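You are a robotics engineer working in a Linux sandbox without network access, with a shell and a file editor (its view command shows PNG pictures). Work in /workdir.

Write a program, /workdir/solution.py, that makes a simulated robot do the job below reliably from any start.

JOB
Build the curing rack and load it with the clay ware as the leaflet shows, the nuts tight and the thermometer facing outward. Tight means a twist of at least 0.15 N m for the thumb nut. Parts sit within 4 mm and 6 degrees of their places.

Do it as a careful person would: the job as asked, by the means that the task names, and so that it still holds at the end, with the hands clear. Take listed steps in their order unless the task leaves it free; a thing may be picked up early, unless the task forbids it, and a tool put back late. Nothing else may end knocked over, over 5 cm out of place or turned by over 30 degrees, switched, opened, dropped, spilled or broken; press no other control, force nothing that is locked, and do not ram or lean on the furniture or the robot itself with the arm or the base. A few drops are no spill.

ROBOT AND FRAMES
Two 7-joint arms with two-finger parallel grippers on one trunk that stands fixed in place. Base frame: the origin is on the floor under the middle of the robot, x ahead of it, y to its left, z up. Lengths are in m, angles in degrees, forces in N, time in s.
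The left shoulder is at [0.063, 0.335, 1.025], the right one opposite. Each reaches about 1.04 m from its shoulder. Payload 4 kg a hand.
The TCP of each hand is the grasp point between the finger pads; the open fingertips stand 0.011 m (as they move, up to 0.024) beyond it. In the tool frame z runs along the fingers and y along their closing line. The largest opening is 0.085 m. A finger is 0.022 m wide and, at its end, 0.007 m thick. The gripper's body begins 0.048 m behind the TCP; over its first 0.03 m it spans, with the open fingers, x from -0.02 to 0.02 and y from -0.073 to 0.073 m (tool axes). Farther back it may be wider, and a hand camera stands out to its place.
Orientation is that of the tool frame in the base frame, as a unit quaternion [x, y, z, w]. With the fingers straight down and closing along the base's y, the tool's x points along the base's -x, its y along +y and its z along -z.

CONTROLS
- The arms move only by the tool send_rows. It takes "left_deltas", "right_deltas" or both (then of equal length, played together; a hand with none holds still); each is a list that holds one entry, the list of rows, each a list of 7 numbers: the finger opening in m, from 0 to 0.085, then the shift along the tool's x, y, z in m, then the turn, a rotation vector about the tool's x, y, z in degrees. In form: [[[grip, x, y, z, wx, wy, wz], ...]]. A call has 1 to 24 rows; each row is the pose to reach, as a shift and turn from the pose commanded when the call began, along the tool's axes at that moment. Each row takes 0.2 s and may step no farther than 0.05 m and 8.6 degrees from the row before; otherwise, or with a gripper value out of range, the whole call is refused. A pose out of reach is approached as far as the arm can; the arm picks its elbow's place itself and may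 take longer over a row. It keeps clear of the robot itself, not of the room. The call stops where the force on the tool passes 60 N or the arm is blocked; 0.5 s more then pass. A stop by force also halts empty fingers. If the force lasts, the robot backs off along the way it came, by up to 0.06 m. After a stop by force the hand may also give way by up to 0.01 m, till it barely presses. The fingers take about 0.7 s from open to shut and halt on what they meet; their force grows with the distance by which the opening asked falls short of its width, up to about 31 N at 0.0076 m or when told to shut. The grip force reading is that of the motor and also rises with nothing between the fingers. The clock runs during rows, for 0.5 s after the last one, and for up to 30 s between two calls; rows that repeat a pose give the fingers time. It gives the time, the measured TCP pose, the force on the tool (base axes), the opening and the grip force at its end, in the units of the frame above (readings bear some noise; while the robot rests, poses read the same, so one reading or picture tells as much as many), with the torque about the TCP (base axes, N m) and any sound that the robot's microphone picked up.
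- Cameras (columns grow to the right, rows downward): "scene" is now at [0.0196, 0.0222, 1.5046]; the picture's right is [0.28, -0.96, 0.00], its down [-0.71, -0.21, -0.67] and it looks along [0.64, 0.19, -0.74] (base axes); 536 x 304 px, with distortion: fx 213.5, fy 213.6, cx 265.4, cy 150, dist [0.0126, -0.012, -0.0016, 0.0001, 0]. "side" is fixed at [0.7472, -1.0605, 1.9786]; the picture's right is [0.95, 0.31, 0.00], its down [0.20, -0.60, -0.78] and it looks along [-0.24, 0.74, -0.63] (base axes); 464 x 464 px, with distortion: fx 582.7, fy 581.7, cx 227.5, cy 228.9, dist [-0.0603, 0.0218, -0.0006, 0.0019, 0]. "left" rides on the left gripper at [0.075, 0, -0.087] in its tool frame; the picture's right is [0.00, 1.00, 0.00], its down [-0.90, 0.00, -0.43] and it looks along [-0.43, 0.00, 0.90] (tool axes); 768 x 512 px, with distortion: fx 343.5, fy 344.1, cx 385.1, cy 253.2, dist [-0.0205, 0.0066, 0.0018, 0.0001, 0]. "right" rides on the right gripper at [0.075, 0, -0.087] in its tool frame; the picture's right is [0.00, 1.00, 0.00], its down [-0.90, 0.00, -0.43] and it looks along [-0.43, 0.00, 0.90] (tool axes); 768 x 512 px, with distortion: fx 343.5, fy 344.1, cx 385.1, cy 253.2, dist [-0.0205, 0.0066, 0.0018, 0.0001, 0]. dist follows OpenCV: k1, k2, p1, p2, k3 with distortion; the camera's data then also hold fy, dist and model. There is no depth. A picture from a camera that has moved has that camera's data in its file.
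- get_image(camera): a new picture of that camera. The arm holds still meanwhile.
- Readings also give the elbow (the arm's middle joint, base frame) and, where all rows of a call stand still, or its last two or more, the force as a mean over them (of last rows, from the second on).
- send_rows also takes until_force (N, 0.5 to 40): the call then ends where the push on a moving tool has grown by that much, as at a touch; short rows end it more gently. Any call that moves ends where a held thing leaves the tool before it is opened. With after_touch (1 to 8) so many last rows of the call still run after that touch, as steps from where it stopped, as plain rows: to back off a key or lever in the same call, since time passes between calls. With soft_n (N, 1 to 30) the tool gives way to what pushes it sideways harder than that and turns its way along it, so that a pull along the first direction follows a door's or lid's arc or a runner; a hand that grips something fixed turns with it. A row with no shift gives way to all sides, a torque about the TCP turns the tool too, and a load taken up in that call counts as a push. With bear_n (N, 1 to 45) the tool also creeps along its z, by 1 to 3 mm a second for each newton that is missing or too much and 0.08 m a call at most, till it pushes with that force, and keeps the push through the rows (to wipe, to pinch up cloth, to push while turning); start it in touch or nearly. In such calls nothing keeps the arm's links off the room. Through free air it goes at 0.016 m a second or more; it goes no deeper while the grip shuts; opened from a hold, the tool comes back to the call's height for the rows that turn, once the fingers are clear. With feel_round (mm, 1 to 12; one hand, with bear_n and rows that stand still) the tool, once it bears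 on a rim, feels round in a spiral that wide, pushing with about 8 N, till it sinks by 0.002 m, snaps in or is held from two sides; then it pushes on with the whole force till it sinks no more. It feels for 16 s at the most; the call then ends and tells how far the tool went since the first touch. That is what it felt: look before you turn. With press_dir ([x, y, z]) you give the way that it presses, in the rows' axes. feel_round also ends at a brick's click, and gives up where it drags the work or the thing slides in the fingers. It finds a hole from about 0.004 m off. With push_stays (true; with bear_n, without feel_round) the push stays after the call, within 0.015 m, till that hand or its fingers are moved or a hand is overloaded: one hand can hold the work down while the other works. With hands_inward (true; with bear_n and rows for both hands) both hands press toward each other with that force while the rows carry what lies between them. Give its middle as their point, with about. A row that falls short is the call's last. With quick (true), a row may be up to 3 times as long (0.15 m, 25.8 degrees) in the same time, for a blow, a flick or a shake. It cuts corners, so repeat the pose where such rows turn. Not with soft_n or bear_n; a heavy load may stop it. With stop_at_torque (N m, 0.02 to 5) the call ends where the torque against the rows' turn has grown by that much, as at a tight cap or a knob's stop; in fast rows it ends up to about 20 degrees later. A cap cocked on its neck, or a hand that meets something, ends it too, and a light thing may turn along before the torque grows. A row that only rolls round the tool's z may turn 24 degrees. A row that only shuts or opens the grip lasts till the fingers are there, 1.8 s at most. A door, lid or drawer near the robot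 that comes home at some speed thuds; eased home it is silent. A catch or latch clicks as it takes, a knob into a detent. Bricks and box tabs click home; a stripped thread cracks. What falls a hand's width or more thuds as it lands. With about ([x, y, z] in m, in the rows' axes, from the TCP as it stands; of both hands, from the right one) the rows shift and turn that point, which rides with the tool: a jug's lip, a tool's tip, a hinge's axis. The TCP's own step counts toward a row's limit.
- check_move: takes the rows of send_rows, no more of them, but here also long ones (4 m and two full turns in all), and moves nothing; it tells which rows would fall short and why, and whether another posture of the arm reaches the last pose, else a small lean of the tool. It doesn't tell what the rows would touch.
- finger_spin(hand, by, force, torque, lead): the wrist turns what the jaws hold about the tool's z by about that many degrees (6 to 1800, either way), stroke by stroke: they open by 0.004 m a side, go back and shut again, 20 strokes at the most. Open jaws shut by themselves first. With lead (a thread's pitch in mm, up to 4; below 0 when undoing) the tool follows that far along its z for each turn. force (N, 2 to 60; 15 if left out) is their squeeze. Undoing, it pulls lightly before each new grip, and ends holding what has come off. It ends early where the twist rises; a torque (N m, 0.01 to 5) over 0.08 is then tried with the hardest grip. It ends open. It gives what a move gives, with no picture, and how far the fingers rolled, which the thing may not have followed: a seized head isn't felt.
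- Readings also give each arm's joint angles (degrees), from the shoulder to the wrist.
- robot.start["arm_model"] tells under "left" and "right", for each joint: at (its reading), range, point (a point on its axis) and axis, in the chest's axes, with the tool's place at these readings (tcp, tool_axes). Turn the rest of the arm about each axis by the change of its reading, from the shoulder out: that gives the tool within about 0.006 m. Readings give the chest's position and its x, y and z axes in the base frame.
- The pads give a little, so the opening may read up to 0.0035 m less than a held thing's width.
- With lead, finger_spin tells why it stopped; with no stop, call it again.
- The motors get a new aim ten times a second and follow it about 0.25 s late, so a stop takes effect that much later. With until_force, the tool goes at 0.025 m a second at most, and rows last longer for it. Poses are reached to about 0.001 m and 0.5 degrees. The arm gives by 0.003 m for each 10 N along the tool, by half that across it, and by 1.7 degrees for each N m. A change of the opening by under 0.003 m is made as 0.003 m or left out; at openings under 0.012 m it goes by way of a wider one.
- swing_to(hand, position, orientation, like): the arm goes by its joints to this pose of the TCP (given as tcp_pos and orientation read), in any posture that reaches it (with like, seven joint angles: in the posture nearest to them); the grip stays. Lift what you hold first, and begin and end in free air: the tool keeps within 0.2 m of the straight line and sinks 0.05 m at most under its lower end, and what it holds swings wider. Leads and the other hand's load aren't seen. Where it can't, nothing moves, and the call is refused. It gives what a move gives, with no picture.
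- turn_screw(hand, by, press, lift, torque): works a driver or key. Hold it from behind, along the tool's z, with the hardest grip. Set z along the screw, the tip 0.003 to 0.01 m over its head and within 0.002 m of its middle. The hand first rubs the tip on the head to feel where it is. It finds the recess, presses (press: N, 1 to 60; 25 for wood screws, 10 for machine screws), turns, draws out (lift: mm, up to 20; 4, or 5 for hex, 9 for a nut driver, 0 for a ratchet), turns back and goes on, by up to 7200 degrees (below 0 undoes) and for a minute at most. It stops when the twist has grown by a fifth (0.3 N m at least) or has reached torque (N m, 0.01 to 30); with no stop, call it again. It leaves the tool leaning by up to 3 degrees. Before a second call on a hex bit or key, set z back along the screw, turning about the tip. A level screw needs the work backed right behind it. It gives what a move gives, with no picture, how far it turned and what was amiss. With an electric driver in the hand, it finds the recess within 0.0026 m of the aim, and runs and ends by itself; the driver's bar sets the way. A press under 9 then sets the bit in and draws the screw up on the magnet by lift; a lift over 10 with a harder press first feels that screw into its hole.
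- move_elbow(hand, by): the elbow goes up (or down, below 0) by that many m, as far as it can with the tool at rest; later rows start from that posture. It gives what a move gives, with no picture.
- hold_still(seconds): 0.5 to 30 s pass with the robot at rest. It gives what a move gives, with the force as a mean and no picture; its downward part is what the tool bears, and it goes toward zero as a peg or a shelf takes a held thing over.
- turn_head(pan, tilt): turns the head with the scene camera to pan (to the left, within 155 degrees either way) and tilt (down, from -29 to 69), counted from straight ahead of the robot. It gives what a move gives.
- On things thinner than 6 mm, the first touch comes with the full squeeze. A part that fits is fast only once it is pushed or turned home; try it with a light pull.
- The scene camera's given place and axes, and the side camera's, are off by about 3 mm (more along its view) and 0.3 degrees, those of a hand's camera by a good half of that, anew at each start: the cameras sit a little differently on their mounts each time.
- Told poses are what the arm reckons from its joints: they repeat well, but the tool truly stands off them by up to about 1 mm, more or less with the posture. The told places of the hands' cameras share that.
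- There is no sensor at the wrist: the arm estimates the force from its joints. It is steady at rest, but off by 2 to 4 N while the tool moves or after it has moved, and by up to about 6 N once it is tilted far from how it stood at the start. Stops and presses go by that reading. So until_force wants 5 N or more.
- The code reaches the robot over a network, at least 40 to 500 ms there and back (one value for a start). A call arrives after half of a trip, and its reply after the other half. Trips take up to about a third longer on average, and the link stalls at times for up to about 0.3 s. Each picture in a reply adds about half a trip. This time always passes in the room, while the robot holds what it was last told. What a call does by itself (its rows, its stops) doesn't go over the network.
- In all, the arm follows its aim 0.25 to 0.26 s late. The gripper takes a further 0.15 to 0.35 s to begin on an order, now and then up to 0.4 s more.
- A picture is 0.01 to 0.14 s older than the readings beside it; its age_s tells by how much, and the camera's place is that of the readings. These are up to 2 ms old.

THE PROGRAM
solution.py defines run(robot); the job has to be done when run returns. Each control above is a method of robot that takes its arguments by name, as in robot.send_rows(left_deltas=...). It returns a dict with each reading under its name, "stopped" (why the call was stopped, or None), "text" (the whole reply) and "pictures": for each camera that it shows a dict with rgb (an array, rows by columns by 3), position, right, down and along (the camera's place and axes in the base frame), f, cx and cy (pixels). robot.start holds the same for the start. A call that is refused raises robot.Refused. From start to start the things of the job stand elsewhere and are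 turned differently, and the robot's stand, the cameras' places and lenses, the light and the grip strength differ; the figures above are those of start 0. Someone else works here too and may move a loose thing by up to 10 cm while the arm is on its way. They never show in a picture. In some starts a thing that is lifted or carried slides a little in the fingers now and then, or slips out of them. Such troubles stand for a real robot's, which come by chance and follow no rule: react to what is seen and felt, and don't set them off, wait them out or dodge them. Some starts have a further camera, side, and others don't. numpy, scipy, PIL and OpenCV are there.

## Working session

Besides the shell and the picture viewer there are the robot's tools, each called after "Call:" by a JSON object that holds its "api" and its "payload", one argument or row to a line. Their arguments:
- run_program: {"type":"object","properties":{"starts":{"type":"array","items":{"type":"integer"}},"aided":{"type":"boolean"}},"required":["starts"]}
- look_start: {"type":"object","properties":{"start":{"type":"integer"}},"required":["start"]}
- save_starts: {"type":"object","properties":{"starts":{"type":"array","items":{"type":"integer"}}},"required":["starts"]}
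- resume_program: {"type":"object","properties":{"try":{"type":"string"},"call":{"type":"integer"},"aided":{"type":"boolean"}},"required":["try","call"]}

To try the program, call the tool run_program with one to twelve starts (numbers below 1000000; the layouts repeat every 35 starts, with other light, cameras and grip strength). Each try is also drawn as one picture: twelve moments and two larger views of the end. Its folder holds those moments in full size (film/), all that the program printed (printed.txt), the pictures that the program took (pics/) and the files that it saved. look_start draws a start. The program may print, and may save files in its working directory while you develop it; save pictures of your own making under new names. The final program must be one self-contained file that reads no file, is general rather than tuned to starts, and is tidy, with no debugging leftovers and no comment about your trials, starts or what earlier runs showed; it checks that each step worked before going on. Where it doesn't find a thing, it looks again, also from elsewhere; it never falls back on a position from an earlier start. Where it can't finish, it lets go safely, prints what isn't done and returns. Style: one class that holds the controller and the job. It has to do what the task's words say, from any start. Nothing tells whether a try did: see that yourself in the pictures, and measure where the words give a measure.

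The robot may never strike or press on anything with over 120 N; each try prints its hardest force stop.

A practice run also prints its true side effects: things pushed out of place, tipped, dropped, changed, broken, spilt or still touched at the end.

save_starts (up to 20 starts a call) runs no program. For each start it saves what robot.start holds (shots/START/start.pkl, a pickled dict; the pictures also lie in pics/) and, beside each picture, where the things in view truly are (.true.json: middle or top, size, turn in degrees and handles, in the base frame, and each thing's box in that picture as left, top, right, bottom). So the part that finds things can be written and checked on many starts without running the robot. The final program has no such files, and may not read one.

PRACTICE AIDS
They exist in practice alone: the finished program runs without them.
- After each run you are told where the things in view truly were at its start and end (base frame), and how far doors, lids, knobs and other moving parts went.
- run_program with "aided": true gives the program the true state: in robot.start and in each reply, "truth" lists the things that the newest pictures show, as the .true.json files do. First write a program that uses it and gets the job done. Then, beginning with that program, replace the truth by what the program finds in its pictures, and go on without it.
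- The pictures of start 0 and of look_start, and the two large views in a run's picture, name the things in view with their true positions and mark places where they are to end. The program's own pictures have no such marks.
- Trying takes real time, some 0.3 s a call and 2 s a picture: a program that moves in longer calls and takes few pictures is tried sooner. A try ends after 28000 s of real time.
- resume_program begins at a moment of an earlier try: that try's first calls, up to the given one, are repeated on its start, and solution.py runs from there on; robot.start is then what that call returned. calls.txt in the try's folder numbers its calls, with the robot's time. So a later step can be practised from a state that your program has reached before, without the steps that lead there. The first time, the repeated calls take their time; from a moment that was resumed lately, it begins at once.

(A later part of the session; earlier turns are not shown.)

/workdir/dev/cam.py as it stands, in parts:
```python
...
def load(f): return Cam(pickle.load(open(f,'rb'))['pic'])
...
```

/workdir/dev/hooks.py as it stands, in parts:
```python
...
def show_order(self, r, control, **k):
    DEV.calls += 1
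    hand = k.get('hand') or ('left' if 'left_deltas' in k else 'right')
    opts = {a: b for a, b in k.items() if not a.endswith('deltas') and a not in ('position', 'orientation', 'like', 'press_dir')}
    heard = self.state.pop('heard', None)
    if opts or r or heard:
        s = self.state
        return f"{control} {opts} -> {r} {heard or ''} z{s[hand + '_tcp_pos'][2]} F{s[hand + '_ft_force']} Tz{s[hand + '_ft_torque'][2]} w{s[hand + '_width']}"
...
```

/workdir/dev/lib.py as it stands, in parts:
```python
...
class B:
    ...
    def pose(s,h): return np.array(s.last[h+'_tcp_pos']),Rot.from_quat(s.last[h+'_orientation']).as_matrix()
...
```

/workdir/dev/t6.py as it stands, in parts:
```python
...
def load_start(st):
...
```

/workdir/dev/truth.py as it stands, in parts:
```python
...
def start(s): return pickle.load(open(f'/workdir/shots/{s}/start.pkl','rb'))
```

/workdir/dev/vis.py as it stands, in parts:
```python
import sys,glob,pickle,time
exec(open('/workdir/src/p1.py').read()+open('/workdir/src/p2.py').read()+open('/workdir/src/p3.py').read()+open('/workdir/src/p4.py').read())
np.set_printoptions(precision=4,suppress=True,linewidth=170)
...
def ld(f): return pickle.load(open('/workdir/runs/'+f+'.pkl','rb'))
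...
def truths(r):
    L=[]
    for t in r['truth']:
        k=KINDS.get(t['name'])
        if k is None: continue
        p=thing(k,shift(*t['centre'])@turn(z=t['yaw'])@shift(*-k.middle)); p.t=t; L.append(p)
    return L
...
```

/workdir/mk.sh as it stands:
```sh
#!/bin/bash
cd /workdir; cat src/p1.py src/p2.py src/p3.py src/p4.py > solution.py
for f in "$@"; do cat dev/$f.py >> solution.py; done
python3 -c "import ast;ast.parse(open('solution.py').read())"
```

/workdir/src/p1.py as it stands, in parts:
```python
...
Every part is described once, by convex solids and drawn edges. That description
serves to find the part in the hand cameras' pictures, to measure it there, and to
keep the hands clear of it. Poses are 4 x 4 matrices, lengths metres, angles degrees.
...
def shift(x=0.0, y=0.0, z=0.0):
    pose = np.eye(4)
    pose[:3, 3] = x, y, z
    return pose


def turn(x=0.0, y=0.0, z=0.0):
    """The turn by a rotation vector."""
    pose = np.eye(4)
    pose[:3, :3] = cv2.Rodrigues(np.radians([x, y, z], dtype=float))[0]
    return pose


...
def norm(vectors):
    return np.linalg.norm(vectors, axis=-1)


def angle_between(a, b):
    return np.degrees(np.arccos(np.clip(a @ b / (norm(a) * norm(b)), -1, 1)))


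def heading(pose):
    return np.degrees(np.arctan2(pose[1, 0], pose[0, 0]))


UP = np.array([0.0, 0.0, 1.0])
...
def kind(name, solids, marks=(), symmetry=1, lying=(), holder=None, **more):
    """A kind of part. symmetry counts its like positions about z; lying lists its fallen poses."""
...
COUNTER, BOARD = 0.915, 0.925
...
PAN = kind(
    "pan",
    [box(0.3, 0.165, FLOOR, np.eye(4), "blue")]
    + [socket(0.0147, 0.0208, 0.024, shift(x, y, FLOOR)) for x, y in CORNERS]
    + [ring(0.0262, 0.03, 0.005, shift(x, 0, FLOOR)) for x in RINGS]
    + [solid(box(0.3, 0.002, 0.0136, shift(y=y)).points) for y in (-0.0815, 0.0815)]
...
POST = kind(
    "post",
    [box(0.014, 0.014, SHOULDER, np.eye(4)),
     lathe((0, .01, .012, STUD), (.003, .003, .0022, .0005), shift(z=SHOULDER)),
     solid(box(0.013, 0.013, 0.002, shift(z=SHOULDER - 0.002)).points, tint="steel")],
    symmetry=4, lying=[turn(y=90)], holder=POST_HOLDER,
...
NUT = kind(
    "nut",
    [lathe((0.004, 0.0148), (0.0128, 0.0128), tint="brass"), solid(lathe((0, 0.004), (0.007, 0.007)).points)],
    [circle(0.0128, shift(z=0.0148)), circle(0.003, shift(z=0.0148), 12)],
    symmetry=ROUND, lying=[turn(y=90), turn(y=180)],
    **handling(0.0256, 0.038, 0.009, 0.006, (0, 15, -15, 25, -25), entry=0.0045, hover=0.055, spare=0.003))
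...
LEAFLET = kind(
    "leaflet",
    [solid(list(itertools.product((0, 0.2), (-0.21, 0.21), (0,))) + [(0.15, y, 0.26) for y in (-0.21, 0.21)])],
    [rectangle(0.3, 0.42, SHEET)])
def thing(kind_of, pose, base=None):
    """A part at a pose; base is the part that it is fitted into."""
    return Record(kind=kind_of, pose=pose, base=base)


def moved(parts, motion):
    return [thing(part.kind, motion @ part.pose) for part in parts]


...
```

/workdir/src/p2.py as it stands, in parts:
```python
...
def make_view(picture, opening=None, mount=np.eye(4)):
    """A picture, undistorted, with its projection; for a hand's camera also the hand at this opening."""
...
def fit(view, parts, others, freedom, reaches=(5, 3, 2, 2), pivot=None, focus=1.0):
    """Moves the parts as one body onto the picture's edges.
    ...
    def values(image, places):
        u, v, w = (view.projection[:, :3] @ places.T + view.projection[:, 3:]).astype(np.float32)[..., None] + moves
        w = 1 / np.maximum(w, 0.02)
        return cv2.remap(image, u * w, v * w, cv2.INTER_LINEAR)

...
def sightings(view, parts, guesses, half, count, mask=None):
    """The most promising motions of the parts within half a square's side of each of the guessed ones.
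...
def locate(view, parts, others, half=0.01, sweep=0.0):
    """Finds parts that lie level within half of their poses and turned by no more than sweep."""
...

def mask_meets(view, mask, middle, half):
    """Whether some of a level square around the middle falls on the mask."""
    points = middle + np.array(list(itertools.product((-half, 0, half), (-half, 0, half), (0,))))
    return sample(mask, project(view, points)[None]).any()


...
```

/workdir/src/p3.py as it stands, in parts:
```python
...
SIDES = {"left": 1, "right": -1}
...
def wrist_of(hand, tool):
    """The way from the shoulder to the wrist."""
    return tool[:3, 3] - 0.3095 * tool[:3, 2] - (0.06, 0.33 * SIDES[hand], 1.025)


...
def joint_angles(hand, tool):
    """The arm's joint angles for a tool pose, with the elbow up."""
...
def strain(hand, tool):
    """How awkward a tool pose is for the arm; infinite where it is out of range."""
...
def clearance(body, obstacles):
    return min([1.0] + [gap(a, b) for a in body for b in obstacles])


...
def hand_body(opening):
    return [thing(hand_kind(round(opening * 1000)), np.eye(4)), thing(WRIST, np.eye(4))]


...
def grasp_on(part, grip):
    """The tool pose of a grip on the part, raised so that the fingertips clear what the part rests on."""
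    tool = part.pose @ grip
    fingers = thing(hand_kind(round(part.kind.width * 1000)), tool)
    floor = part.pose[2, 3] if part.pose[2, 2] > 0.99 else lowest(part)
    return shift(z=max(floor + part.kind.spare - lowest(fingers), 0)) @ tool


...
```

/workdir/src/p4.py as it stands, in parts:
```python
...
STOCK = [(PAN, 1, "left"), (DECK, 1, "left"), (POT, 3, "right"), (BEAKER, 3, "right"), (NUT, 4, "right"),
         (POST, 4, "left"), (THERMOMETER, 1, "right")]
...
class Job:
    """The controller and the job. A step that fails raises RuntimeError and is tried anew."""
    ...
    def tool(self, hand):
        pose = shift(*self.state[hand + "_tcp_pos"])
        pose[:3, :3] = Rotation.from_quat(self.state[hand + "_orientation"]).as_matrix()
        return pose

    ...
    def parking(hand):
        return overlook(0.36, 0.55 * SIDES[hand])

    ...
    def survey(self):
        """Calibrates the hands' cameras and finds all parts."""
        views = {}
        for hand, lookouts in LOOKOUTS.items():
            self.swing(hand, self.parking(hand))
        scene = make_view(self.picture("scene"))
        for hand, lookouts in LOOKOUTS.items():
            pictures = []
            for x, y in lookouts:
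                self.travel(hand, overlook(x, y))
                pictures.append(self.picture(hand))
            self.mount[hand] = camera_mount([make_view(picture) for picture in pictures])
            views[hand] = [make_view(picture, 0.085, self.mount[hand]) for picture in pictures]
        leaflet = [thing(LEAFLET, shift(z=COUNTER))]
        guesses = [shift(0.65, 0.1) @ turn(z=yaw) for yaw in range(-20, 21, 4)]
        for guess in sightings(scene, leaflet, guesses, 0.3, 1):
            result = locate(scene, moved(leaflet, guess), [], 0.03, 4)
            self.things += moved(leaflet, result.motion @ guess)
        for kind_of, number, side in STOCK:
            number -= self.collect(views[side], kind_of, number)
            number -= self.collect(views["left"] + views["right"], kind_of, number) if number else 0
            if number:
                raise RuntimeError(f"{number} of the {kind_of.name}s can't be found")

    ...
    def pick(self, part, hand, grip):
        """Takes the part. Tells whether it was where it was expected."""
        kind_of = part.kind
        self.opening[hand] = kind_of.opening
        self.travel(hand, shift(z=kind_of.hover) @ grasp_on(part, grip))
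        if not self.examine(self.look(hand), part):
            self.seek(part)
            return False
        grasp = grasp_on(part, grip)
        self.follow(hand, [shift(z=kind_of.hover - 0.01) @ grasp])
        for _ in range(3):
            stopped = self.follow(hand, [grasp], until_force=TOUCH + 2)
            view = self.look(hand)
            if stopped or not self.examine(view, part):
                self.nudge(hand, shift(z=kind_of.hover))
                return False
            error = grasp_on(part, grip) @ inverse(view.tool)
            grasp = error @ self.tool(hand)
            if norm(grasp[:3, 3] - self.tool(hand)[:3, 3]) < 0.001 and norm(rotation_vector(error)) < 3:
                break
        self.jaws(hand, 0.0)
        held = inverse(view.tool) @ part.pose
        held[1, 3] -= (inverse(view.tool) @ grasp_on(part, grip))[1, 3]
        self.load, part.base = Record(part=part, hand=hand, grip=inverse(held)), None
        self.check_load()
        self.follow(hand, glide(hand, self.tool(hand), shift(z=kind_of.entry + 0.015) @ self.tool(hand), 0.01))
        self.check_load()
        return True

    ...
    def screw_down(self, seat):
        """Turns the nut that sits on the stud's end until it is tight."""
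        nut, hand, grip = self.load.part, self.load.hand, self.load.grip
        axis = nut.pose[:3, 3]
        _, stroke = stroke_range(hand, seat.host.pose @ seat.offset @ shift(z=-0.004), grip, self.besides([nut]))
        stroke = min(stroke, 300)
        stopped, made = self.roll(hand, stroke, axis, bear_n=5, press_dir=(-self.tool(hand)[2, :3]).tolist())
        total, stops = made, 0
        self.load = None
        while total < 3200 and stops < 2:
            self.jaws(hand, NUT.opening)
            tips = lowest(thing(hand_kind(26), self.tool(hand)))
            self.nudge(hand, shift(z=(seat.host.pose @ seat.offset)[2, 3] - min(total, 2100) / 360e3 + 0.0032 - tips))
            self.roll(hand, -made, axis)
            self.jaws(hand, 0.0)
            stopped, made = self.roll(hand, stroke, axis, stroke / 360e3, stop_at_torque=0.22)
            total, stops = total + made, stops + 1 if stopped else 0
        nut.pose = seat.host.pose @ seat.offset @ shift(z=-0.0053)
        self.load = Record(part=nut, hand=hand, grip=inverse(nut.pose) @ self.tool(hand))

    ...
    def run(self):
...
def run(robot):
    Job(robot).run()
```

View /workdir/dev/a.png

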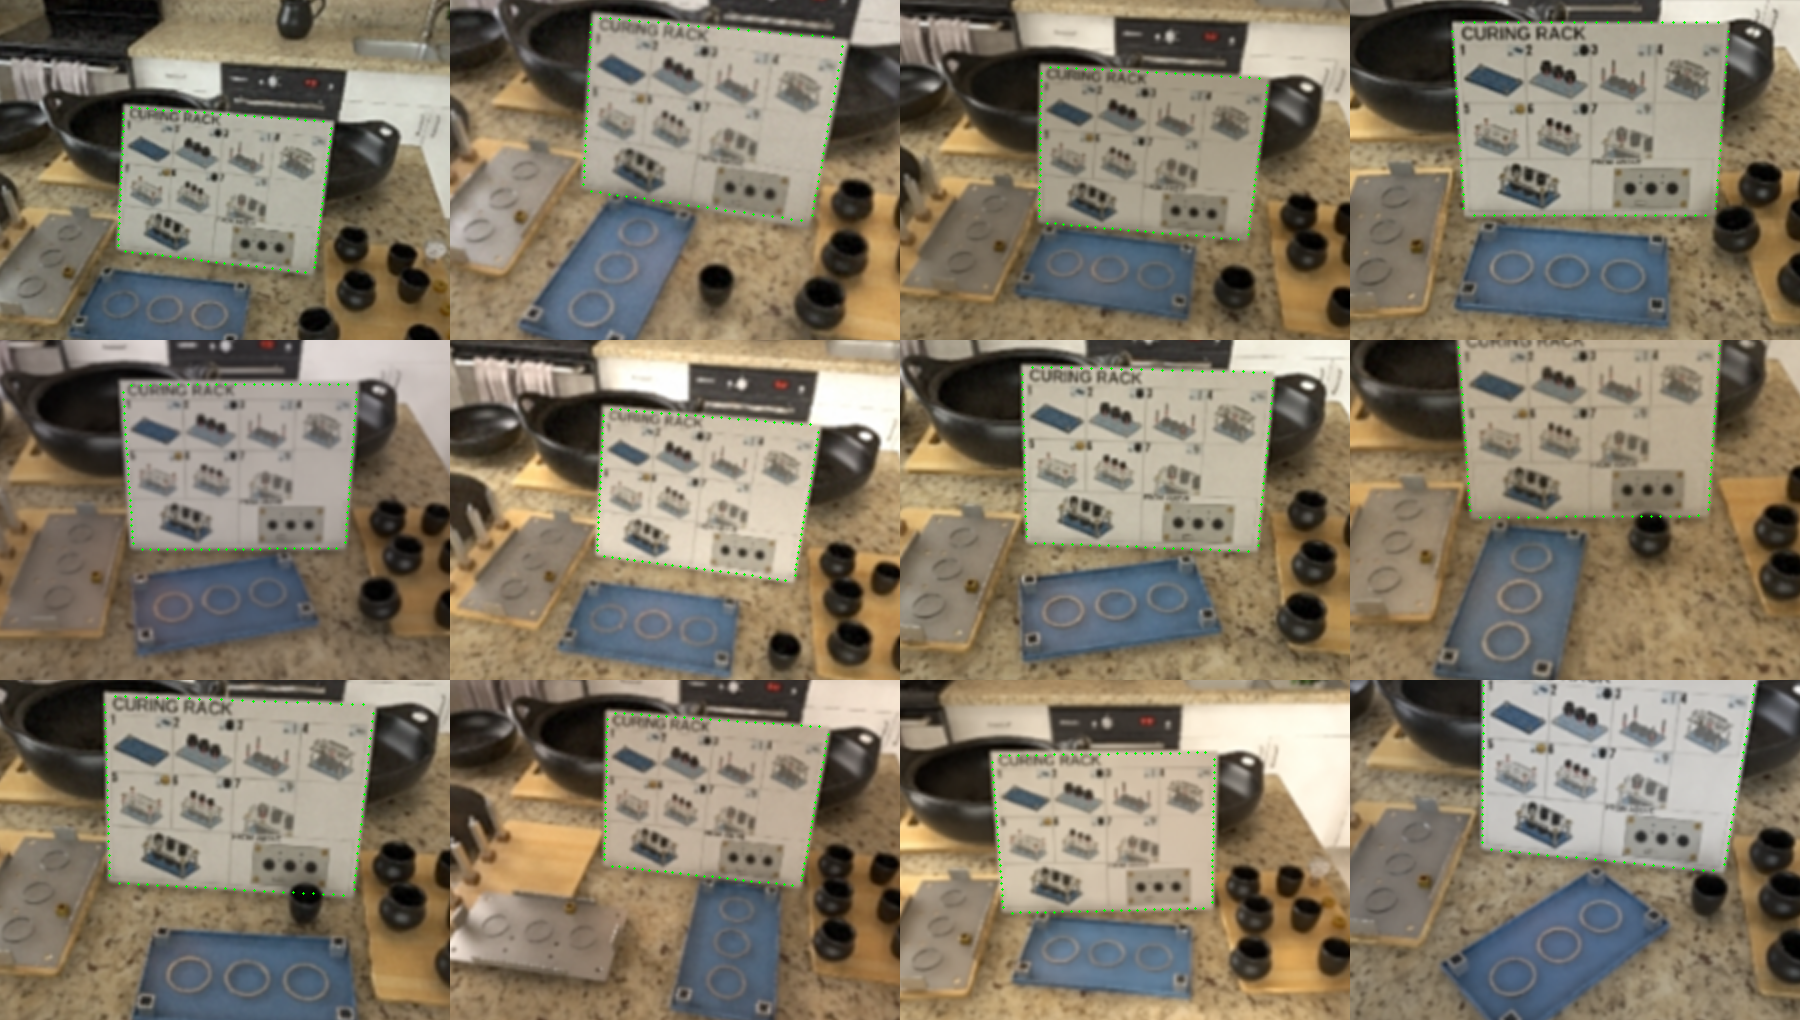

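```bash
cd /workdir/dev; ls ../shots/0 ../shots/0/pics; cat > dry.py <<'E'
from vis import *
import json
class Refused(Exception): pass
class Fake:
    Refused=Refused
    def __init__(s,st):
        s.start=pickle.load(open(f'/workdir/shots/{st}/start.pkl','rb')); s.T={}; s.w={h:.085 for h in SIDES}; s.t=0; s.minroom=1; s.maxspan=0; s.maxroll=0
        for h in SIDES: s.T[h]=Job.parking(h)
    def reply(s,stopped=None):
        r={'stopped':stopped,'clock':s.t}
        for h in SIDES: r.update({h+'_tcp_pos':s.T[h][:3,3].tolist(),h+'_orientation':Rotation.from_matrix(s.T[h][:3,:3]).as_quat().tolist(),h+'_width':s.w[h]})
        return r
    def send_rows(s,**k):
        h='left' if 'left_deltas' in k else 'right'; rows=np.array(k[h+'_deltas'][0]); assert len(rows)<=24
        d=np.diff(np.vstack([np.zeros(7),rows]),axis=0); pure=abs(rows[:,4:6]).max()<1e-9
        assert norm(d[:,1:4]).max()<=.05 and norm(d[:,4:]).max()<=(24 if pure else 8.6),d
        T0=s.T[h]; J=s.job
        for r in rows:
            s.T[h]=T0@shift(*r[1:4])@turn(*r[4:]); s.maxspan=max(s.maxspan,norm(wrist_of(h,s.T[h]))); s.maxroll=max(s.maxroll,abs(joint_angles(h,s.T[h])[6]))
        s.t+=.2*len(rows)+.7; s.w[h]=rows[-1,0] or s.width
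        if k.get('until_force') and J.load: s.T[h]=shift(z=.004)@s.T[h]; return s.reply('touch')
        if k.get('stop_at_torque'):
            s.turned+=1
            if s.turned>2: return s.reply('torque')
        return s.reply()
    def swing_to(s,**k): raise Exception('swing')
def layout(st,R):
    TT={}
    for f in glob.glob(f'/workdir/shots/{st}/pics/*.true.json'):
        d=json.load(open(f)); d=d if isinstance(d,list) else d['things']
        for p in truths({'truth':d}): TT[tuple(p.t['centre'])]=p
    L=[]
    for p in TT.values():
        q=thing(p.kind,p.pose); L.append(q)
        if q.kind is not PAN and q.pose[2,3]>.921: q.pose[2,3]=BOARD
        if q.kind.holder: q.base=thing(q.kind.holder,q.pose.copy()); L.append(q.base)
    N=sorted([p for p in L if p.kind is NUT],key=lambda p:p.pose[0,3])
    if len(N)==3: L.append(thing(NUT,shift(*(N[2].pose[:3,3]-N[1].pose[:3,3]))@N[2].pose))
    scene=make_view(R.start['pictures']['scene']); leaflet=[thing(LEAFLET,shift(z=COUNTER))]
    g=sightings(scene,leaflet,[shift(0.65,0.1)@turn(z=y) for y in range(-20,21,4)],.3,1)[0]; r=locate(scene,moved(leaflet,g),[],.03,4)
    return L+moved(leaflet,r.motion@g)
_route=route; WORST=[1,'']
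def route(hand,start,goal,body,obs):
    p=_route(hand,start,goal,body,obs)
    for T in p[1:-1]:
        c=clearance(moved(body,T),obs)
        if c<WORST[0]: WORST[:]=c,body[-1].kind.name
    return p
import vis; vis.route=route
for st in map(int,sys.argv[1:]):
    R=Fake(st); J=Job(R); R.job=J; J.state.update(R.reply()); out=[]; WORST[:]=1,''
    J.survey=lambda:J.things.extend(layout(st,R)); J.look=lambda h:Record(tool=J.tool(h))
    J.examine=J.measure_seat=J.measure_load=lambda *a:True
    def pick(part,hand,grip,inner=J.pick):
        R.width=part.kind.width; R.turned=0; out.append(f"{part.kind.name[:3] if part.kind is not POST else 'pst'}{hand[0].upper()}{angle_between((part.pose@grip)[:3,2],-UP):.0f}"); return inner(part,hand,grip)
    J.pick=pick
    def roll(hand,angle,*a,inner=J.roll,**k):
        if 'bear_n' in k: out[-1]+=f'/{angle}'
        return inner(hand,angle,*a,**k)
    J.roll=roll
    t0=time.time(); J.run(); print(st,' '.join(out),f'| t{R.t:.0f} cpu{time.time()-t0:.0f} span{R.maxspan:.3f} j7 {R.maxroll:.0f} room {WORST[0]*1000:.0f} {WORST[1]}',flush=True)
E
export OMP_NUM_THREADS=1 OPENBLAS_NUM_THREADS=1; python3 dry.py 0 2>&1 | tail -20
```

```text
../shots/0:
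pics
start.pkl

../shots/0/pics:
000_left.json
000_left.png
000_left.true.json
000_right.json
000_right.png
000_right.true.json
000_scene.json
000_scene.png
000_scene.true.json
000_side.json
000_side.png
000_side.true.json
trying again: no hand can bring the pot to its seat
trying again: no hand can bring the pot to its seat
trying again: no hand can bring the pot to its seat
trying again: no hand can bring the pot to its seat
trying again: no hand can bring the pot to its seat
trying again: no hand can bring the pot to its seat
trying again: no hand can bring the pot to its seat
trying again: no hand can bring the pot to its seat
not done: a pot is not in its place
0 potL0 potR10 | t54 cpu6 span0.726 j7 57 room 16 pot
```

```bash
cd /workdir/dev; cat > t9.py <<'E'
import sys; sys.argv=sys.argv[:1]
from dry import *
R=Fake(0); L=layout(0,R)
for part in [p for p in L if p.kind is POT]:
    obs=[p for p in L if p is not part]; print(part.pose[:3,3])
    for grip in POT.grips[::2]:
        row=[]
        for s in POT.spins[::2]:
            T=grasp_on(part,s@grip); b=moved(hand_body(.085),T)
            row.append(f"{min(strain('right',T),9):.1f}/{clearance(b[:1],obs)*1000:.0f}/{clearance(b[1:],obs)*1000:.0f}")
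        print(' '.join(row))
E
python3 t9.py
```

```text
[ 0.484 -0.084  0.925]
9.0/9/36 9.0/20/32 0.8/41/19 0.8/26/14 0.8/31/31 0.8/20/45 9.0/20/56 0.8/38/7 0.8/16/-29 0.8/12/-7 0.8/26/-33 9.0/25/-20
0.2/21/43 0.2/23/38 0.2/35/52 0.2/34/52 0.3/21/52 0.6/20/27 9.0/33/31 0.7/32/19 0.3/20/19 0.2/33/23 0.2/34/11 0.2/24/11
0.0/23/29 0.0/23/23 0.0/23/20 0.1/23/21 0.3/23/26 0.7/23/33 9.0/23/41 0.8/23/47 0.3/23/44 0.1/23/40 0.0/23/38 0.0/23/36
0.2/33/43 0.2/32/33 0.3/20/30 0.4/33/26 0.7/34/42 1.1/24/39 9.0/21/28 1.1/23/42 0.7/35/56 0.4/34/68 0.3/21/73 0.2/20/30
9.0/20/31 1.0/38/11 1.1/16/11 1.2/12/31 1.3/26/3 9.0/25/3 9.0/9/34 9.0/20/35 1.4/41/45 1.2/26/52 1.1/31/45 1.0/20/21
[ 0.603 -0.128  0.925]
1.4/9/21 0.8/13/23 0.8/20/-36 0.9/8/-17 1.1/-11/-17 0.9/8/0 0.8/9/-10 0.9/-12/-8 9.0/-12/-21 9.0/8/-51 9.0/7/-40 9.0/-12/3
0.3/7/32 0.3/19/32 0.4/21/11 0.9/7/11 9.0/-0/19 0.6/19/21 0.3/7/21 0.2/-2/19 0.6/-1/-1 1.1/7/-6 9.0/21/-2 0.8/-2/30
0.0/8/36 0.1/12/40 0.4/9/38 1.0/7/38 9.0/9/36 0.6/12/33 0.2/8/32 0.1/12/32 0.0/9/29 0.0/7/27 0.0/9/29 0.0/12/32
0.3/7/36 0.4/-2/21 1.1/-1/29 9.0/7/35 9.0/21/35 1.5/-2/24 0.6/7/36 0.3/19/25 0.2/21/42 0.2/7/40 0.2/-0/29 0.2/19/21
1.0/9/11 1.2/-12/11 9.0/-12/0 9.0/8/-20 9.0/7/-5 9.0/-12/27 1.7/9/26 1.0/13/30 1.0/20/3 0.9/8/3 0.8/-11/21 0.9/8/18
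[ 0.706 -0.13   0.925]
9.0/-57/-30 1.2/-45/28 0.9/-34/-3 1.1/-14/-24 1.3/-12/-21 0.9/-16/-8 0.9/-39/-10 9.0/-52/-6 9.0/-59/-30 9.0/-40/-70 9.0/-54/-91 9.0/-66/-86
9.0/-51/-6 0.9/-47/23 0.5/-36/15 1.1/-17/11 9.0/-13/15 0.6/-15/19 0.7/-38/8 9.0/-55/-8 9.0/-43/-18 9.0/-18/-50 9.0/-40/-92 9.0/-54/-59
1.0/-44/11 1.1/-49/1 1.4/-37/-14 9.0/-17/-12 9.0/-26/-15 1.5/-40/-1 1.2/-44/11 1.0/-49/3 1.0/-37/-23 1.0/-17/-51 1.0/-26/-54 1.0/-40/-28
0.6/-38/8 9.0/-55/-8 9.0/-43/-18 9.0/-18/-50 9.0/-40/-54 9.0/-54/-30 9.0/-51/6 0.8/-47/5 0.2/-36/-10 0.2/-17/-9 0.2/-13/-11 0.2/-15/3
1.0/-39/4 9.0/-52/-6 9.0/-59/-30 9.0/-40/-70 9.0/-54/-87 9.0/-66/-59 9.0/-57/-10 1.3/-45/28 0.9/-34/5 0.8/-14/3 0.8/-12/6 0.9/-16/11
```

```bash
cd /workdir/dev; cat > t9.py <<'E'
import sys; sys.argv=sys.argv[:1]
from dry import *
for st in range(35):
    R=Fake(st); L=layout(st,R); print(st,L[-1].pose[:2,3],round(heading(L[-1].pose)),end=' | ')
E
python3 t9.py
```

```text
0 [0.6793 0.0532] 0 | 1 [0.659  0.0563] 1 | 2 [0.6602 0.1722] 0 | 3 [0.6611 0.0267] -1 | 4 [ 0.6694 -0.0167] -1 | 5 [0.6807 0.1718] -2 | 6 [0.6639 0.0738] 0 | 7 [0.6738 0.072 ] 2 | 8 [0.6672 0.0675] 0 | 9 [0.9505 0.0725] 17 | 10 [0.9475 0.0885] 3 | 11 [ 0.977  -0.0462] -3 | 12 [0.6855 0.0774] -1 | 13 [0.6682 0.0262] 0 | 14 [ 0.6728 -0.023 ] -2 | 15 [ 0.6767 -0.0268] 0 | 16 [0.666  0.1188] 1 | 17 [0.6702 0.1251] -1 | 18 [0.6638 0.0317] 0 | 19 [0.717  0.0211] -1 | 20 [ 0.7115 -0.0225] 0 | 21 [0.6453 0.1747] 1 | 22 [ 0.715 -0.085] -1 | 23 [0.6588 0.0768] 0 | 24 [0.9791 0.0405] -11 | 25 [ 0.6644 -0.0213] 0 | 26 [0.6519 0.0596] 3 | 27 [0.6822 0.0783] 0 | 28 [ 0.648  -0.0255] 0 | 29 [0.6684 0.1233] 1 | 30 [ 0.6754 -0.0249] -1 | 31 [0.7086 0.0213] 4 | 32 [0.6566 0.1296] 2 | 33 [0.6624 0.0748] -1 | 34 [0.659  0.0822] 0 | 
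```

```bash
cd /workdir; python3 - <<'E'
s=open('src/p4.py').read()
a=s.index('        leaflet = [thing(LEAFLET'); b=s.index('        for kind_of, number, side in STOCK')
s=s[:a]+'''        self.things += find_leaflet(scene, views["left"] + views["right"])
'''+s[b:]
open('src/p4.py','w').write(s)
s=open('src/p2.py').read()
s=s.replace('''def mask_meets(''','''def find_leaflet(scene, views):
    """The leaflet's stand as the head sees it, measured more closely where a hand's view shows enough of it."""
    leaflet = [thing(LEAFLET, shift(z=COUNTER))]
    guesses = [shift(0.6, 0.1) @ turn(z=yaw) for yaw in range(-20, 21, 4)]
    options = [moved(leaflet, guess) for guess in sightings(scene, leaflet, guesses, 0.3, 8)]
    results = [(locate(scene, option, [], 0.03, 4), option) for option in options]
    result, leaflet = max(results, key=lambda pair: pair[0].quality)
    leaflet = moved(leaflet, result.motion)
    for view in views:
        result = fit(view, leaflet, [], [0.008, 0.008, 0, 0, 0, 1.5], (12, 8, 4, 2))
        if result.share > 0.2 and result.quality > 1.2:
            leaflet = moved(leaflet, result.motion)
    return leaflet


def mask_meets(''')
open('src/p2.py','w').write(s)
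s=open('dev/dry.py').read()
a=s.index("    scene=make_view"); b=s.index("_route=route")
s=s[:a]+'''    return L+find_leaflet(make_view(R.start['pictures']['scene']),[])
'''+s[b:]
open('dev/dry.py','w').write(s)
E
cd dev; python3 t9.py; cat > t8.py <<'E'
from t6 import *
for st in (40,43,49,50,52,54,57,59,62,66,68):
    scene=make_view(ld(f'018_start{st}/scene')['pic']); V,T=load_start(st)
    for p in (find_leaflet(scene,[])[0],find_leaflet(scene,V)[0]): print(st,p.pose[:2,3],round(heading(p.pose),1),end='  ')
    print()
E
python3 t8.py
```

```text
0 [0.6736 0.1759] 0 | 1 [0.6588 0.0563] 1 | 2 [0.6618 0.1725] 0 | 3 [0.6573 0.0247] 0 | 4 [0.6702 0.0784] -1 | 5 [0.6761 0.1696] 0 | 6 [0.6803 0.0721] -1 | 7 [0.6894 0.0705] 0 | 8 [0.6838 0.0655] -1 | 9 [0.6719 0.1212] 0 | 10 [0.6538 0.1183] 2 | 11 [0.65   0.1296] 0 | 12 [0.6803 0.0815] -2 | 13 [0.6636 0.0241] 1 | 14 [ 0.6728 -0.023 ] -2 | 15 [ 0.6752 -0.0265] 0 | 16 [0.6669 0.119 ] 1 | 17 [0.6704 0.126 ] -2 | 18 [0.6634 0.0317] 0 | 19 [0.7135 0.019 ] 0 | 20 [ 0.7118 -0.0225] 0 | 21 [0.6452 0.1751] 1 | 22 [ 0.7178 -0.023 ] -1 | 23 [0.6593 0.077 ] 0 | 24 [0.6732 0.0788] -1 | 25 [ 0.664  -0.0216] 0 | 26 [0.6523 0.0606] 3 | 27 [0.6803 0.0784] 0 | 28 [ 0.6485 -0.0255] 0 | 29 [0.6676 0.1229] 1 | 30 [ 0.6733 -0.0262] -1 | 31 [0.7233 0.0275] 0 | 32 [0.6559 0.1311] 1 | 33 [0.6616 0.0735] -1 | 34 [0.6591 0.0816] 0 | 40 [0.6676 0.1724] 2.6  40 [0.6621 0.1738] -0.2  
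43 [0.6711 0.0742] 1.0  43 [0.6631 0.0763] -0.1  
49 [ 0.6574 -0.0212] -0.6  49 [ 0.6629 -0.0237] -0.2  
50 [ 0.6667 -0.0224] -0.0  50 [ 0.6629 -0.024 ] -0.0  
52 [0.6679 0.1263] 1.3  52 [0.6626 0.1256] -0.1  
54 [0.7133 0.0258] -0.2  54 [0.7131 0.0257] 0.1  
57 [ 0.7186 -0.0193] 0.2  57 [ 0.7135 -0.024 ] 0.0  
59 [0.6634 0.0746] 0.9  59 [0.6615 0.0772] -0.0  
62 [0.6638 0.0777] 0.3  62 [0.6632 0.0771] -0.1  
66 [0.7242 0.0254] 0.1  66 [0.7126 0.0269] -0.0  
68 [0.6627 0.0738] 1.1  68 [0.6622 0.0734] -0.0  
```

```bash
cd /workdir/dev; python3 - <<'E'
s=open('dry.py').read()
s=s.replace("    return L+find_leaflet(make_view(R.start['pictures']['scene']),[])","    p=find_leaflet(make_view(R.start['pictures']['scene']),[])[0].pose\n    return L+[thing(LEAFLET,shift(.7125 if p[0,3]>.7 else .6625,round((p[1,3]-.025)/.05)*.05+.025,COUNTER))]")
open('dry.py','w').write(s)
E
export OMP_NUM_THREADS=1 OPENBLAS_NUM_THREADS=1; (python3 dry.py $(seq 0 2 34) > o1.txt 2>&1 & python3 dry.py $(seq 1 2 34) > o2.txt 2>&1; wait); cat o1.txt o2.txt | uniq | cut -c1-260
```

```text
0 potL0 potR10 potR20 pstL0 pstL0 pstL10 pstL20 decL0 nutL25/240 nutR0 nutL0/300 nutR0/300 nutR15/300 beaL20 beaR20 beaR10 theR28 | t604 cpu5 span0.726 j7 159 room 12 nut
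2 potL0 potL20 potR30 pstL10 pstL10 pstL10 pstL20 decL0 nutL15/300 nutL25/240 nutR0 nutL0/300 nutR0/300 beaL20 beaR30 beaR20 theR28 | t611 cpu5 span0.726 j7 156 room 13 nut
4 potR10 potR0 potR20 pstL10 pstL0 pstL10 pstL20 decL0 nutR0 nutL15/300 nutR0 nutL0/300 nutR15/300 nutR15/300 beaR20 beaR10 beaR10 theR20 | t637 cpu5 span0.726 j7 155 room 13 nut
6 potR10 potR0 potR20 pstL10 pstL10 pstL10 pstL20 decL0 nutR0 nutL0/300 nutR0/300 nutR0/300 nutR15/300 beaR20 beaR10 beaR10 theR20 | t591 cpu5 span0.729 j7 160 room 13 nut
8 potL10 potR10 potR20 pstL20 pstL10 pstL10 pstL20 decL0 nutR0 nutL0/300 nutR0 nutL15/300 nutR0/300 nutR15/300 beaL20 beaR20 beaR20 theR28 | t641 cpu5 span0.726 j7 154 room 12 thermometer
10 potL10 potR10 potR10 pstL10 pstL0 pstL10 pstL20 decL0 nutL25/280 nutR0 nutL15/300 nutR0 nutL0/300 nutR0/300 beaL20 beaR20 beaR20 theR20 | t641 cpu5 span0.726 j7 158 room 13 nut
12 potR10 potR0 potR20 pstL20 pstL10 pstL10 pstL20 decL0 nutR0 nutL15/300 nutR0/300 nutR0/300 nutR15/300 beaR20 beaR10 beaR10 theR20 | t586 cpu4 span0.726 j7 159 room 14 nut
14 potR10 potR0 potR10 pstL20 pstL10 pstL10 pstL20 decL0 nutR0 nutL0/300 nutR0 nutL15/300 nutR0/300 nutR15/300 beaR20 beaR10 beaR10 theR20 | t620 cpu5 span0.726 j7 161 room 9 wrist
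16 potL10 potR10 potR20 pstL10 pstL0 pstL10 pstL20 decL0 nutR0 nutL15/300 nutL25/290 nutR0 nutL0/300 nutR0/300 beaL20 beaR20 beaR20 theR20 | t636 cpu5 span0.726 j7 157 room 13 nut
18 potR0 potR0 potR10 pstL20 pstL10 pstL10 pstL20 decL0 nutR0 nutL0/300 nutR0/300 nutR15/300 nutR0/300 beaR10 beaR0 beaR10 theR10 | t575 cpu5 span0.726 j7 159 room 12 pot
20 potR10 potR10 potR20 pstL30 pstL20 pstL10 pstL20 decL0 nutR0 nutL15/300 nutR15/150 nutR0/300 nutR15/300 beaR10 beaR10 beaR20 theR20 | t589 cpu4 span0.732 j7 156 room 14 wrist
22 potR20 potR10 potR0 pstL20 pstL10 pstL10 pstL20 decL0 nutR0 nutL0/300 nutR25/140 nutR0/300 nutR15/300 beaR20 beaR20 beaR20 theR20 | t580 cpu4 span0.731 j7 160 room 13 beaker
24 potR10 potR0 potR20 pstL20 pstL0 pstL10 pstL20 decL0 nutR15 nutL15/300 nutR0/300 nutR15/300 nutR15/300 beaR10 beaR0 beaR10 theR20 | t606 cpu5 span0.726 j7 157 room 12 wrist
26 potR10 potR0 potR10 pstL20 pstL0 pstL10 pstL20 decL0 nutR0 nutL15/300 nutR0/300 nutR0/300 nutR0/300 beaR20 beaR10 beaR10 theR20 | t577 cpu4 span0.732 j7 158 room 13 pot
28 potR10 potR0 potR10 pstL20 pstL10 pstL10 pstL20 decL0 nutR0 nutL0/300 nutR0/300 nutR0/300 nutR15/300 beaR20 beaR10 beaR20 theR20 | t581 cpu5 span0.726 j7 158 room 14 pot
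30 potR10 potR0 potR20 pstL30 pstL20 pstL10 pstL10 decL0 nutR0 nutL0/300 nutR0/300 nutR0/300 nutR15/300 beaR10 beaR10 beaR10 theR20 | t586 cpu5 span0.726 j7 160 room 13 nut
32 potL0 potR10 potR10 pstL10 pstL0 pstL10 pstL20 decL0 nutR0 nutL15/300 nutL25/290 nutR0/300 nutR15/300 beaL20 beaR20 beaR10 theR22 | t613 cpu5 span0.726 j7 159 room 13 nut
34 potR10 potR10 potR20 pstL20 pstL10 pstL10 pstL20 decL0 nutR0 nutL15/300 nutR0/300 nutR0/300 nutR0/300 beaR20 beaR10 beaR10 theR20 | t579 cpu6 span0.733 j7 160 room 14 nut
1 potR10 potR0 potR10 pstL20 pstL10 pstL10 pstL20 decL0 nutR0 nutL15/300 nutR0/300 nutR0/300 nutR0/300 beaR10 beaR10 beaR10 theR10 | t584 cpu5 span0.726 j7 156 room 13 nut
3 potR10 potR0 potR20 pstL20 pstL0 pstL10 pstL20 decL0 nutR15 nutL15/300 nutR0/300 nutR15/300 nutR15/300 beaR20 beaR10 beaR20 theR20 | t610 cpu5 span0.726 j7 158 room 10 wrist
5 potL0 potL10 potR30 pstL10 pstL10 pstL10 pstL20 decL0 nutL15/270 nutR0 nutL0/300 nutR0 nutL15/300 nutR0/300 beaL0 beaL30 beaR20 theR20 | t637 cpu5 span0.726 j7 158 room 12 beaker
7 potR20 potR10 potR20 pstL20 pstL10 pstL10 pstL20 decL0 nutR0 nutL15/300 nutR0 nutL15/300 nutR0/300 nutR15/300 beaR20 beaR20 beaR10 theR20 | t622 cpu5 span0.726 j7 158 room 13 pot
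9 potL10 potR0 potR20 pstL10 pstL0 pstL10 pstL20 decL0 nutR15 nutL0/300 nutR15 nutL15/300 nutR15/300 nutR0/300 beaL20 beaR10 beaR10 theR22 | t640 cpu6 span0.726 j7 152 room 7 wrist
11 potL10 potR20 potR10 pstL10 pstL10 pstL10 pstL20 decL0 nutR0 nutL0/300 nutR0 nutL15/300 nutR0 nutL0/300 nutR0/300 beaL20 beaR30 beaR20 theR28 | t673 cpu6 span0.726 j7 160 room 13 pot
13 potR10 potR0 potR10 pstL20 pstL10 pstL10 pstL20 decL0 nutR0 nutL15/300 nutR0/300 nutR0/300 nutR15/300 beaR10 beaR10 beaR10 theR10 | t588 cpu4 span0.726 j7 159 room 10 nut
15 potR10 potR0 potR10 pstL30 pstL10 pstL10 pstL20 decL0 nutR0 nutL15/300 nutR0/300 nutR0/300 nutR15/300 beaR20 beaR10 beaR10 theR20 | t591 cpu5 span0.726 j7 157 room 12 wrist
17 potL10 potR10 potR20 pstL10 pstL0 pstL10 pstL20 decL0 nutR0 nutL15/300 nutR0 nutL15/300 nutR0/300 nutR15/300 beaL0 beaR20 beaR10 theR28 | t647 cpu5 span0.726 j7 160 room 13 nut
19 potR10 potR10 potR20 pstL30 pstL10 pstL10 pstL20 decL0 nutR0 nutL0/300 nutR15/150 nutR0 nutL15/300 nutR15/300 beaR20 beaR20 beaR20 theR20 | t611 cpu5 span0.729 j7 159 room 13 nut
21 potL0 potR20 potR20 pstL10 pstL10 pstL10 pstL20 decL0 nutL15/300 nutL25/230 nutR0 nutL0/300 nutR0/300 beaL20 beaR20 beaR20 theR22 | t601 cpu5 span0.726 j7 160 room 13 pot
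23 potR0 potR0 potR10 pstL10 pstL10 pstL10 pstL10 decL0 nutR15 nutL0/300 nutR0/300 nutR15/300 nutR15/300 beaR10 beaR10 beaR10 theR20 | t607 cpu5 span0.732 j7 160 room 9 nut
25 potR0 potR0 potR10 pstL10 pstL10 pstL10 pstL10 decL0 nutR0/300 nutR0/300 nutR0/300 nutR15/300 beaR10 beaR0 beaR10 theR20 | t553 cpu4 span0.729 j7 157 room 9 wrist
27 potR10 potR0 potR20 pstL20 pstL10 pstL10 pstL20 decL0 nutR0 nutL0/300 nutR0/300 nutR15/300 nutR15/300 beaR10 beaR10 beaR10 theR20 | t592 cpu4 span0.726 j7 158 room 12 beaker
29 potL10 potR10 potR20 pstL10 pstL10 pstL10 pstL20 decL0 nutR0 nutL0/300 nutR0 nutL0/300 nutR0/300 nutR15/300 beaR20 beaR10 beaR10 theR20 | t629 cpu5 span0.726 j7 159 room 13 nut
31 potR20 potR10 potR20 pstL30 pstL10 pstL20 pstL20 decL0 nutR0 nutL0/300 nutR0 nutL15/300 nutR0/300 nutR15/300 beaR30 beaR20 beaR20 theR30 | t620 cpu5 span0.732 j7 159 room 11 pot
33 potR10 potR10 potR10 pstL10 pstL10 pstL10 pstL10 decL0 nutR0 nutL0/300 nutR0 nutL15/300 nutR0/300 nutR0/300 beaR10 beaR10 beaR10 theR10 | t609 cpu5 span0.726 j7 154 room 13 deck
```

```bash
cd /workdir; ./mk.sh hooks
```

```text
(no output)
```

Call:
{"api": "run_program", "payload": {
  "starts": [3,20,2,5],
  "aided": true
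}}

```text
start 3: the program ran to its end; ended at 320 s after 182 calls; force stops 0; side effects: none; picture: runs/019_start3/film.png
truly, at the start (base frame, m): blue oven pan middle [0.47, 0.042, 0.929], turned -91.0 degrees; upper deck middle [0.595, 0.342, 0.941], turned 0.0 degrees; square post middle [0.48, 0.467, 0.979], turned -90.0 degrees; square post middle [0.55, 0.467, 0.979], turned -90.0 degrees; square post middle [0.62, 0.467, 0.979], turned -90.0 degrees; square post middle [0.69, 0.467, 0.979], turned -90.0 degrees; little clay pot middle [0.462, -0.215, 0.955], turned -164.0 degrees; clay beaker middle [0.495, -0.342, 0.951], turned -90.0 degrees; little clay pot middle [0.599, -0.248, 0.955], turned -90.0 degrees; clay beaker middle [0.582, -0.347, 0.951], turned 9.0 degrees; little clay pot middle [0.703, -0.248, 0.955], turned -90.0 degrees; clay beaker middle [0.728, -0.336, 0.951], turned 167.0 degrees; oven thermometer middle [0.73, -0.408, 0.958], turned -90.0 degrees; thumb nut middle [0.485, -0.413, 0.932], turned -90.0 degrees; thumb nut middle [0.543, -0.413, 0.932], turned -90.0 degrees; thumb nut middle [0.601, -0.413, 0.932], turned -90.0 degrees
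truly, at the end (base frame, m): blue oven pan middle [0.473, 0.037, 0.929], turned -92.0 degrees; upper deck middle [0.595, 0.342, 0.941], turned 0.0 degrees; square post middle [0.514, -0.096, 0.947], turned -91.0 degrees; square post middle [0.55, 0.467, 0.979], turned -90.0 degrees; square post middle [0.62, 0.467, 0.979], turned -90.0 degrees; square post middle [0.69, 0.467, 0.979], turned -90.0 degrees; little clay pot middle [0.475, 0.119, 0.949], turned -133.0 degrees; clay beaker middle [0.495, -0.342, 0.951], turned -90.0 degrees; little clay pot middle [0.473, 0.035, 0.949], turned -47.0 degrees; clay beaker middle [0.582, -0.347, 0.951], turned 9.0 degrees; little clay pot middle [0.471, -0.045, 0.949], turned -32.0 degrees; clay beaker middle [0.728, -0.336, 0.951], turned 167.0 degrees; oven thermometer middle [0.73, -0.408, 0.958], turned -90.0 degrees; thumb nut middle [0.485, -0.413, 0.932], turned -90.0 degrees; thumb nut middle [0.543, -0.413, 0.932], turned -90.0 degrees; thumb nut middle [0.601, -0.413, 0.932], turned -90.0 degrees
trying again: no hand can bring the post to its seat
trying again: no hand can bring the post to its seat
trying again: no hand can bring the post to its seat
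not done: a post is not in its place
end 319.6 pics 64 cpu 30

start 20: the program ran to its end; ended at 703 s after 421 calls; force stops 0; side effects: none; picture: runs/019_start20/film.png
truly, at the start (base frame, m): blue oven pan middle [0.549, 0.005, 0.929], turned -61.0 degrees; upper deck middle [0.656, 0.303, 0.941], turned -2.0 degrees; square post middle [0.545, 0.432, 0.979], turned -92.0 degrees; square post middle [0.615, 0.429, 0.979], turned -92.0 degrees; square post middle [0.685, 0.427, 0.979], turned -92.0 degrees; square post middle [0.755, 0.425, 0.979], turned -92.0 degrees; little clay pot middle [0.535, -0.311, 0.955], turned -90.0 degrees; clay beaker middle [0.534, -0.405, 0.951], turned -90.0 degrees; little clay pot middle [0.639, -0.312, 0.955], turned -90.0 degrees; clay beaker middle [0.638, -0.406, 0.951], turned -90.0 degrees; little clay pot middle [0.743, -0.313, 0.955], turned -90.0 degrees; clay beaker middle [0.742, -0.407, 0.951], turned -90.0 degrees; oven thermometer middle [0.769, -0.473, 0.958], turned -90.0 degrees; thumb nut middle [0.524, -0.476, 0.932], turned -90.0 degrees; thumb nut middle [0.582, -0.477, 0.932], turned -90.0 degrees; thumb nut middle [0.64, -0.477, 0.932], turned -90.0 degrees
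truly, at the end (base frame, m): blue oven pan middle [0.55, 0.005, 0.929], turned -60.0 degrees; upper deck middle [0.656, 0.303, 0.941], turned -2.0 degrees; square post middle [0.671, -0.077, 0.973], turned 119.0 degrees; square post middle [0.615, 0.429, 0.979], turned -92.0 degrees; square post middle [0.685, 0.427, 0.979], turned -92.0 degrees; square post middle [0.755, 0.425, 0.979], turned -92.0 degrees; little clay pot middle [0.508, 0.078, 0.949], turned -11.0 degrees; clay beaker middle [0.534, -0.405, 0.951], turned -90.0 degrees; little clay pot middle [0.548, 0.004, 0.949], turned 16.0 degrees; clay beaker middle [0.638, -0.406, 0.951], turned -90.0 degrees; little clay pot middle [0.592, -0.067, 0.949], turned -29.0 degrees; clay beaker middle [0.742, -0.407, 0.951], turned -90.0 degrees; oven thermometer middle [0.769, -0.473, 0.958], turned -90.0 degrees; thumb nut middle [0.524, -0.476, 0.932], turned -90.0 degrees; thumb nut middle [0.582, -0.477, 0.932], turned -90.0 degrees; thumb nut middle [0.64, -0.477, 0.932], turned -90.0 degrees
trying again: the post doesn't go into its seat
trying again: the post doesn't go into its seat
not done: a post is not in its place
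end 702.6 pics 144 cpu 41

start 2: the program ran to its end; ended at 435 s after 234 calls; force stops 0; side effects: none; picture: runs/019_start2/film.png
truly, at the start (base frame, m): blue oven pan middle [0.514, 0.23, 0.929], turned 92.0 degrees; upper deck middle [0.599, 0.5, 0.941], turned 2.0 degrees; square post middle [0.479, 0.621, 0.979], turned -88.0 degrees; square post middle [0.549, 0.623, 0.979], turned -88.0 degrees; square post middle [0.619, 0.626, 0.979], turned -88.0 degrees; square post middle [0.688, 0.629, 0.979], turned -88.0 degrees; little clay pot middle [0.493, -0.046, 0.951], turned 95.0 degrees; clay beaker middle [0.492, -0.208, 0.951], turned -88.0 degrees; little clay pot middle [0.592, -0.11, 0.955], turned -88.0 degrees; clay beaker middle [0.628, -0.213, 0.951], turned 6.0 degrees; little clay pot middle [0.723, -0.105, 0.955], turned 20.0 degrees; clay beaker middle [0.7, -0.2, 0.951], turned -88.0 degrees; oven thermometer middle [0.729, -0.265, 0.958], turned -88.0 degrees; thumb nut middle [0.485, -0.279, 0.932], turned -88.0 degrees; thumb nut middle [0.543, -0.277, 0.932], turned -88.0 degrees; thumb nut middle [0.601, -0.275, 0.932], turned -88.0 degrees
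truly, at the end (base frame, m): blue oven pan middle [0.449, 0.229, 0.929], turned 106.0 degrees; upper deck middle [0.599, 0.5, 0.941], turned 2.0 degrees; square post middle [0.546, 0.119, 0.973], turned -72.0 degrees; square post middle [0.452, 0.371, 0.946], turned -66.0 degrees; square post middle [0.619, 0.626, 0.979], turned -88.0 degrees; square post middle [0.688, 0.629, 0.979], turned -88.0 degrees; little clay pot middle [0.427, 0.308, 0.949], turned 156.0 degrees; clay beaker middle [0.492, -0.208, 0.951], turned -88.0 degrees; little clay pot middle [0.451, 0.228, 0.949], turned -87.0 degrees; clay beaker middle [0.628, -0.213, 0.951], turned 6.0 degrees; little clay pot middle [0.472, 0.149, 0.949], turned 22.0 degrees; clay beaker middle [0.7, -0.2, 0.951], turned -88.0 degrees; oven thermometer middle [0.729, -0.265, 0.958], turned -88.0 degrees; thumb nut middle [0.485, -0.279, 0.932], turned -88.0 degrees; thumb nut middle [0.543, -0.277, 0.932], turned -88.0 degrees; thumb nut middle [0.601, -0.275, 0.932], turned -88.0 degrees
not done: a post is not in its place
end 434.4 pics 81 cpu 30

start 5: the program ran to its end; ended at 485 s after 264 calls; force stops 0; side effects: none; picture: runs/019_start5/film.png
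truly, at the start (base frame, m): blue oven pan middle [0.49, 0.251, 0.929], turned 174.0 degrees; upper deck middle [0.587, 0.502, 0.941], turned 0.0 degrees; square post middle [0.471, 0.626, 0.979], turned -90.0 degrees; square post middle [0.541, 0.627, 0.979], turned -90.0 degrees; square post middle [0.611, 0.627, 0.979], turned -90.0 degrees; square post middle [0.681, 0.628, 0.979], turned -90.0 degrees; little clay pot middle [0.47, -0.059, 0.955], turned 2.0 degrees; clay beaker middle [0.475, 0.089, 0.941], turned 114.0 degrees; little clay pot middle [0.573, -0.089, 0.955], turned 100.0 degrees; clay beaker middle [0.599, -0.192, 0.951], turned -90.0 degrees; little clay pot middle [0.703, -0.098, 0.955], turned -90.0 degrees; clay beaker middle [0.703, -0.192, 0.951], turned -90.0 degrees; oven thermometer middle [0.73, -0.258, 0.958], turned -90.0 degrees; thumb nut middle [0.485, -0.263, 0.932], turned -90.0 degrees; thumb nut middle [0.543, -0.263, 0.932], turned -90.0 degrees; thumb nut middle [0.601, -0.263, 0.932], turned -90.0 degrees
truly, at the end (base frame, m): blue oven pan middle [0.487, 0.246, 0.929], turned 175.0 degrees; upper deck middle [0.587, 0.502, 0.941], turned 0.0 degrees; square post middle [0.612, 0.171, 0.973], turned -95.0 degrees; square post middle [0.541, 0.627, 0.979], turned -90.0 degrees; square post middle [0.611, 0.627, 0.979], turned -90.0 degrees; square post middle [0.681, 0.628, 0.979], turned -90.0 degrees; little clay pot middle [0.613, 0.219, 0.956], turned 72.0 degrees; clay beaker middle [0.475, 0.089, 0.941], turned 114.0 degrees; little clay pot middle [0.485, 0.246, 0.949], turned 139.0 degrees; clay beaker middle [0.599, -0.192, 0.951], turned -90.0 degrees; little clay pot middle [0.403, 0.254, 0.949],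 turned -125.0 degrees; clay beaker middle [0.703, -0.192, 0.951], turned -90.0 degrees; oven thermometer middle [0.73, -0.258, 0.958], turned -90.0 degrees; thumb nut middle [0.485, -0.263, 0.932], turned -90.0 degrees; thumb nut middle [0.543, -0.263, 0.932], turned -90.0 degrees; thumb nut middle [0.601, -0.263, 0.932], turned -90.0 degrees
not done: a post is not in its place
end 484.6 pics 87 cpu 30
```

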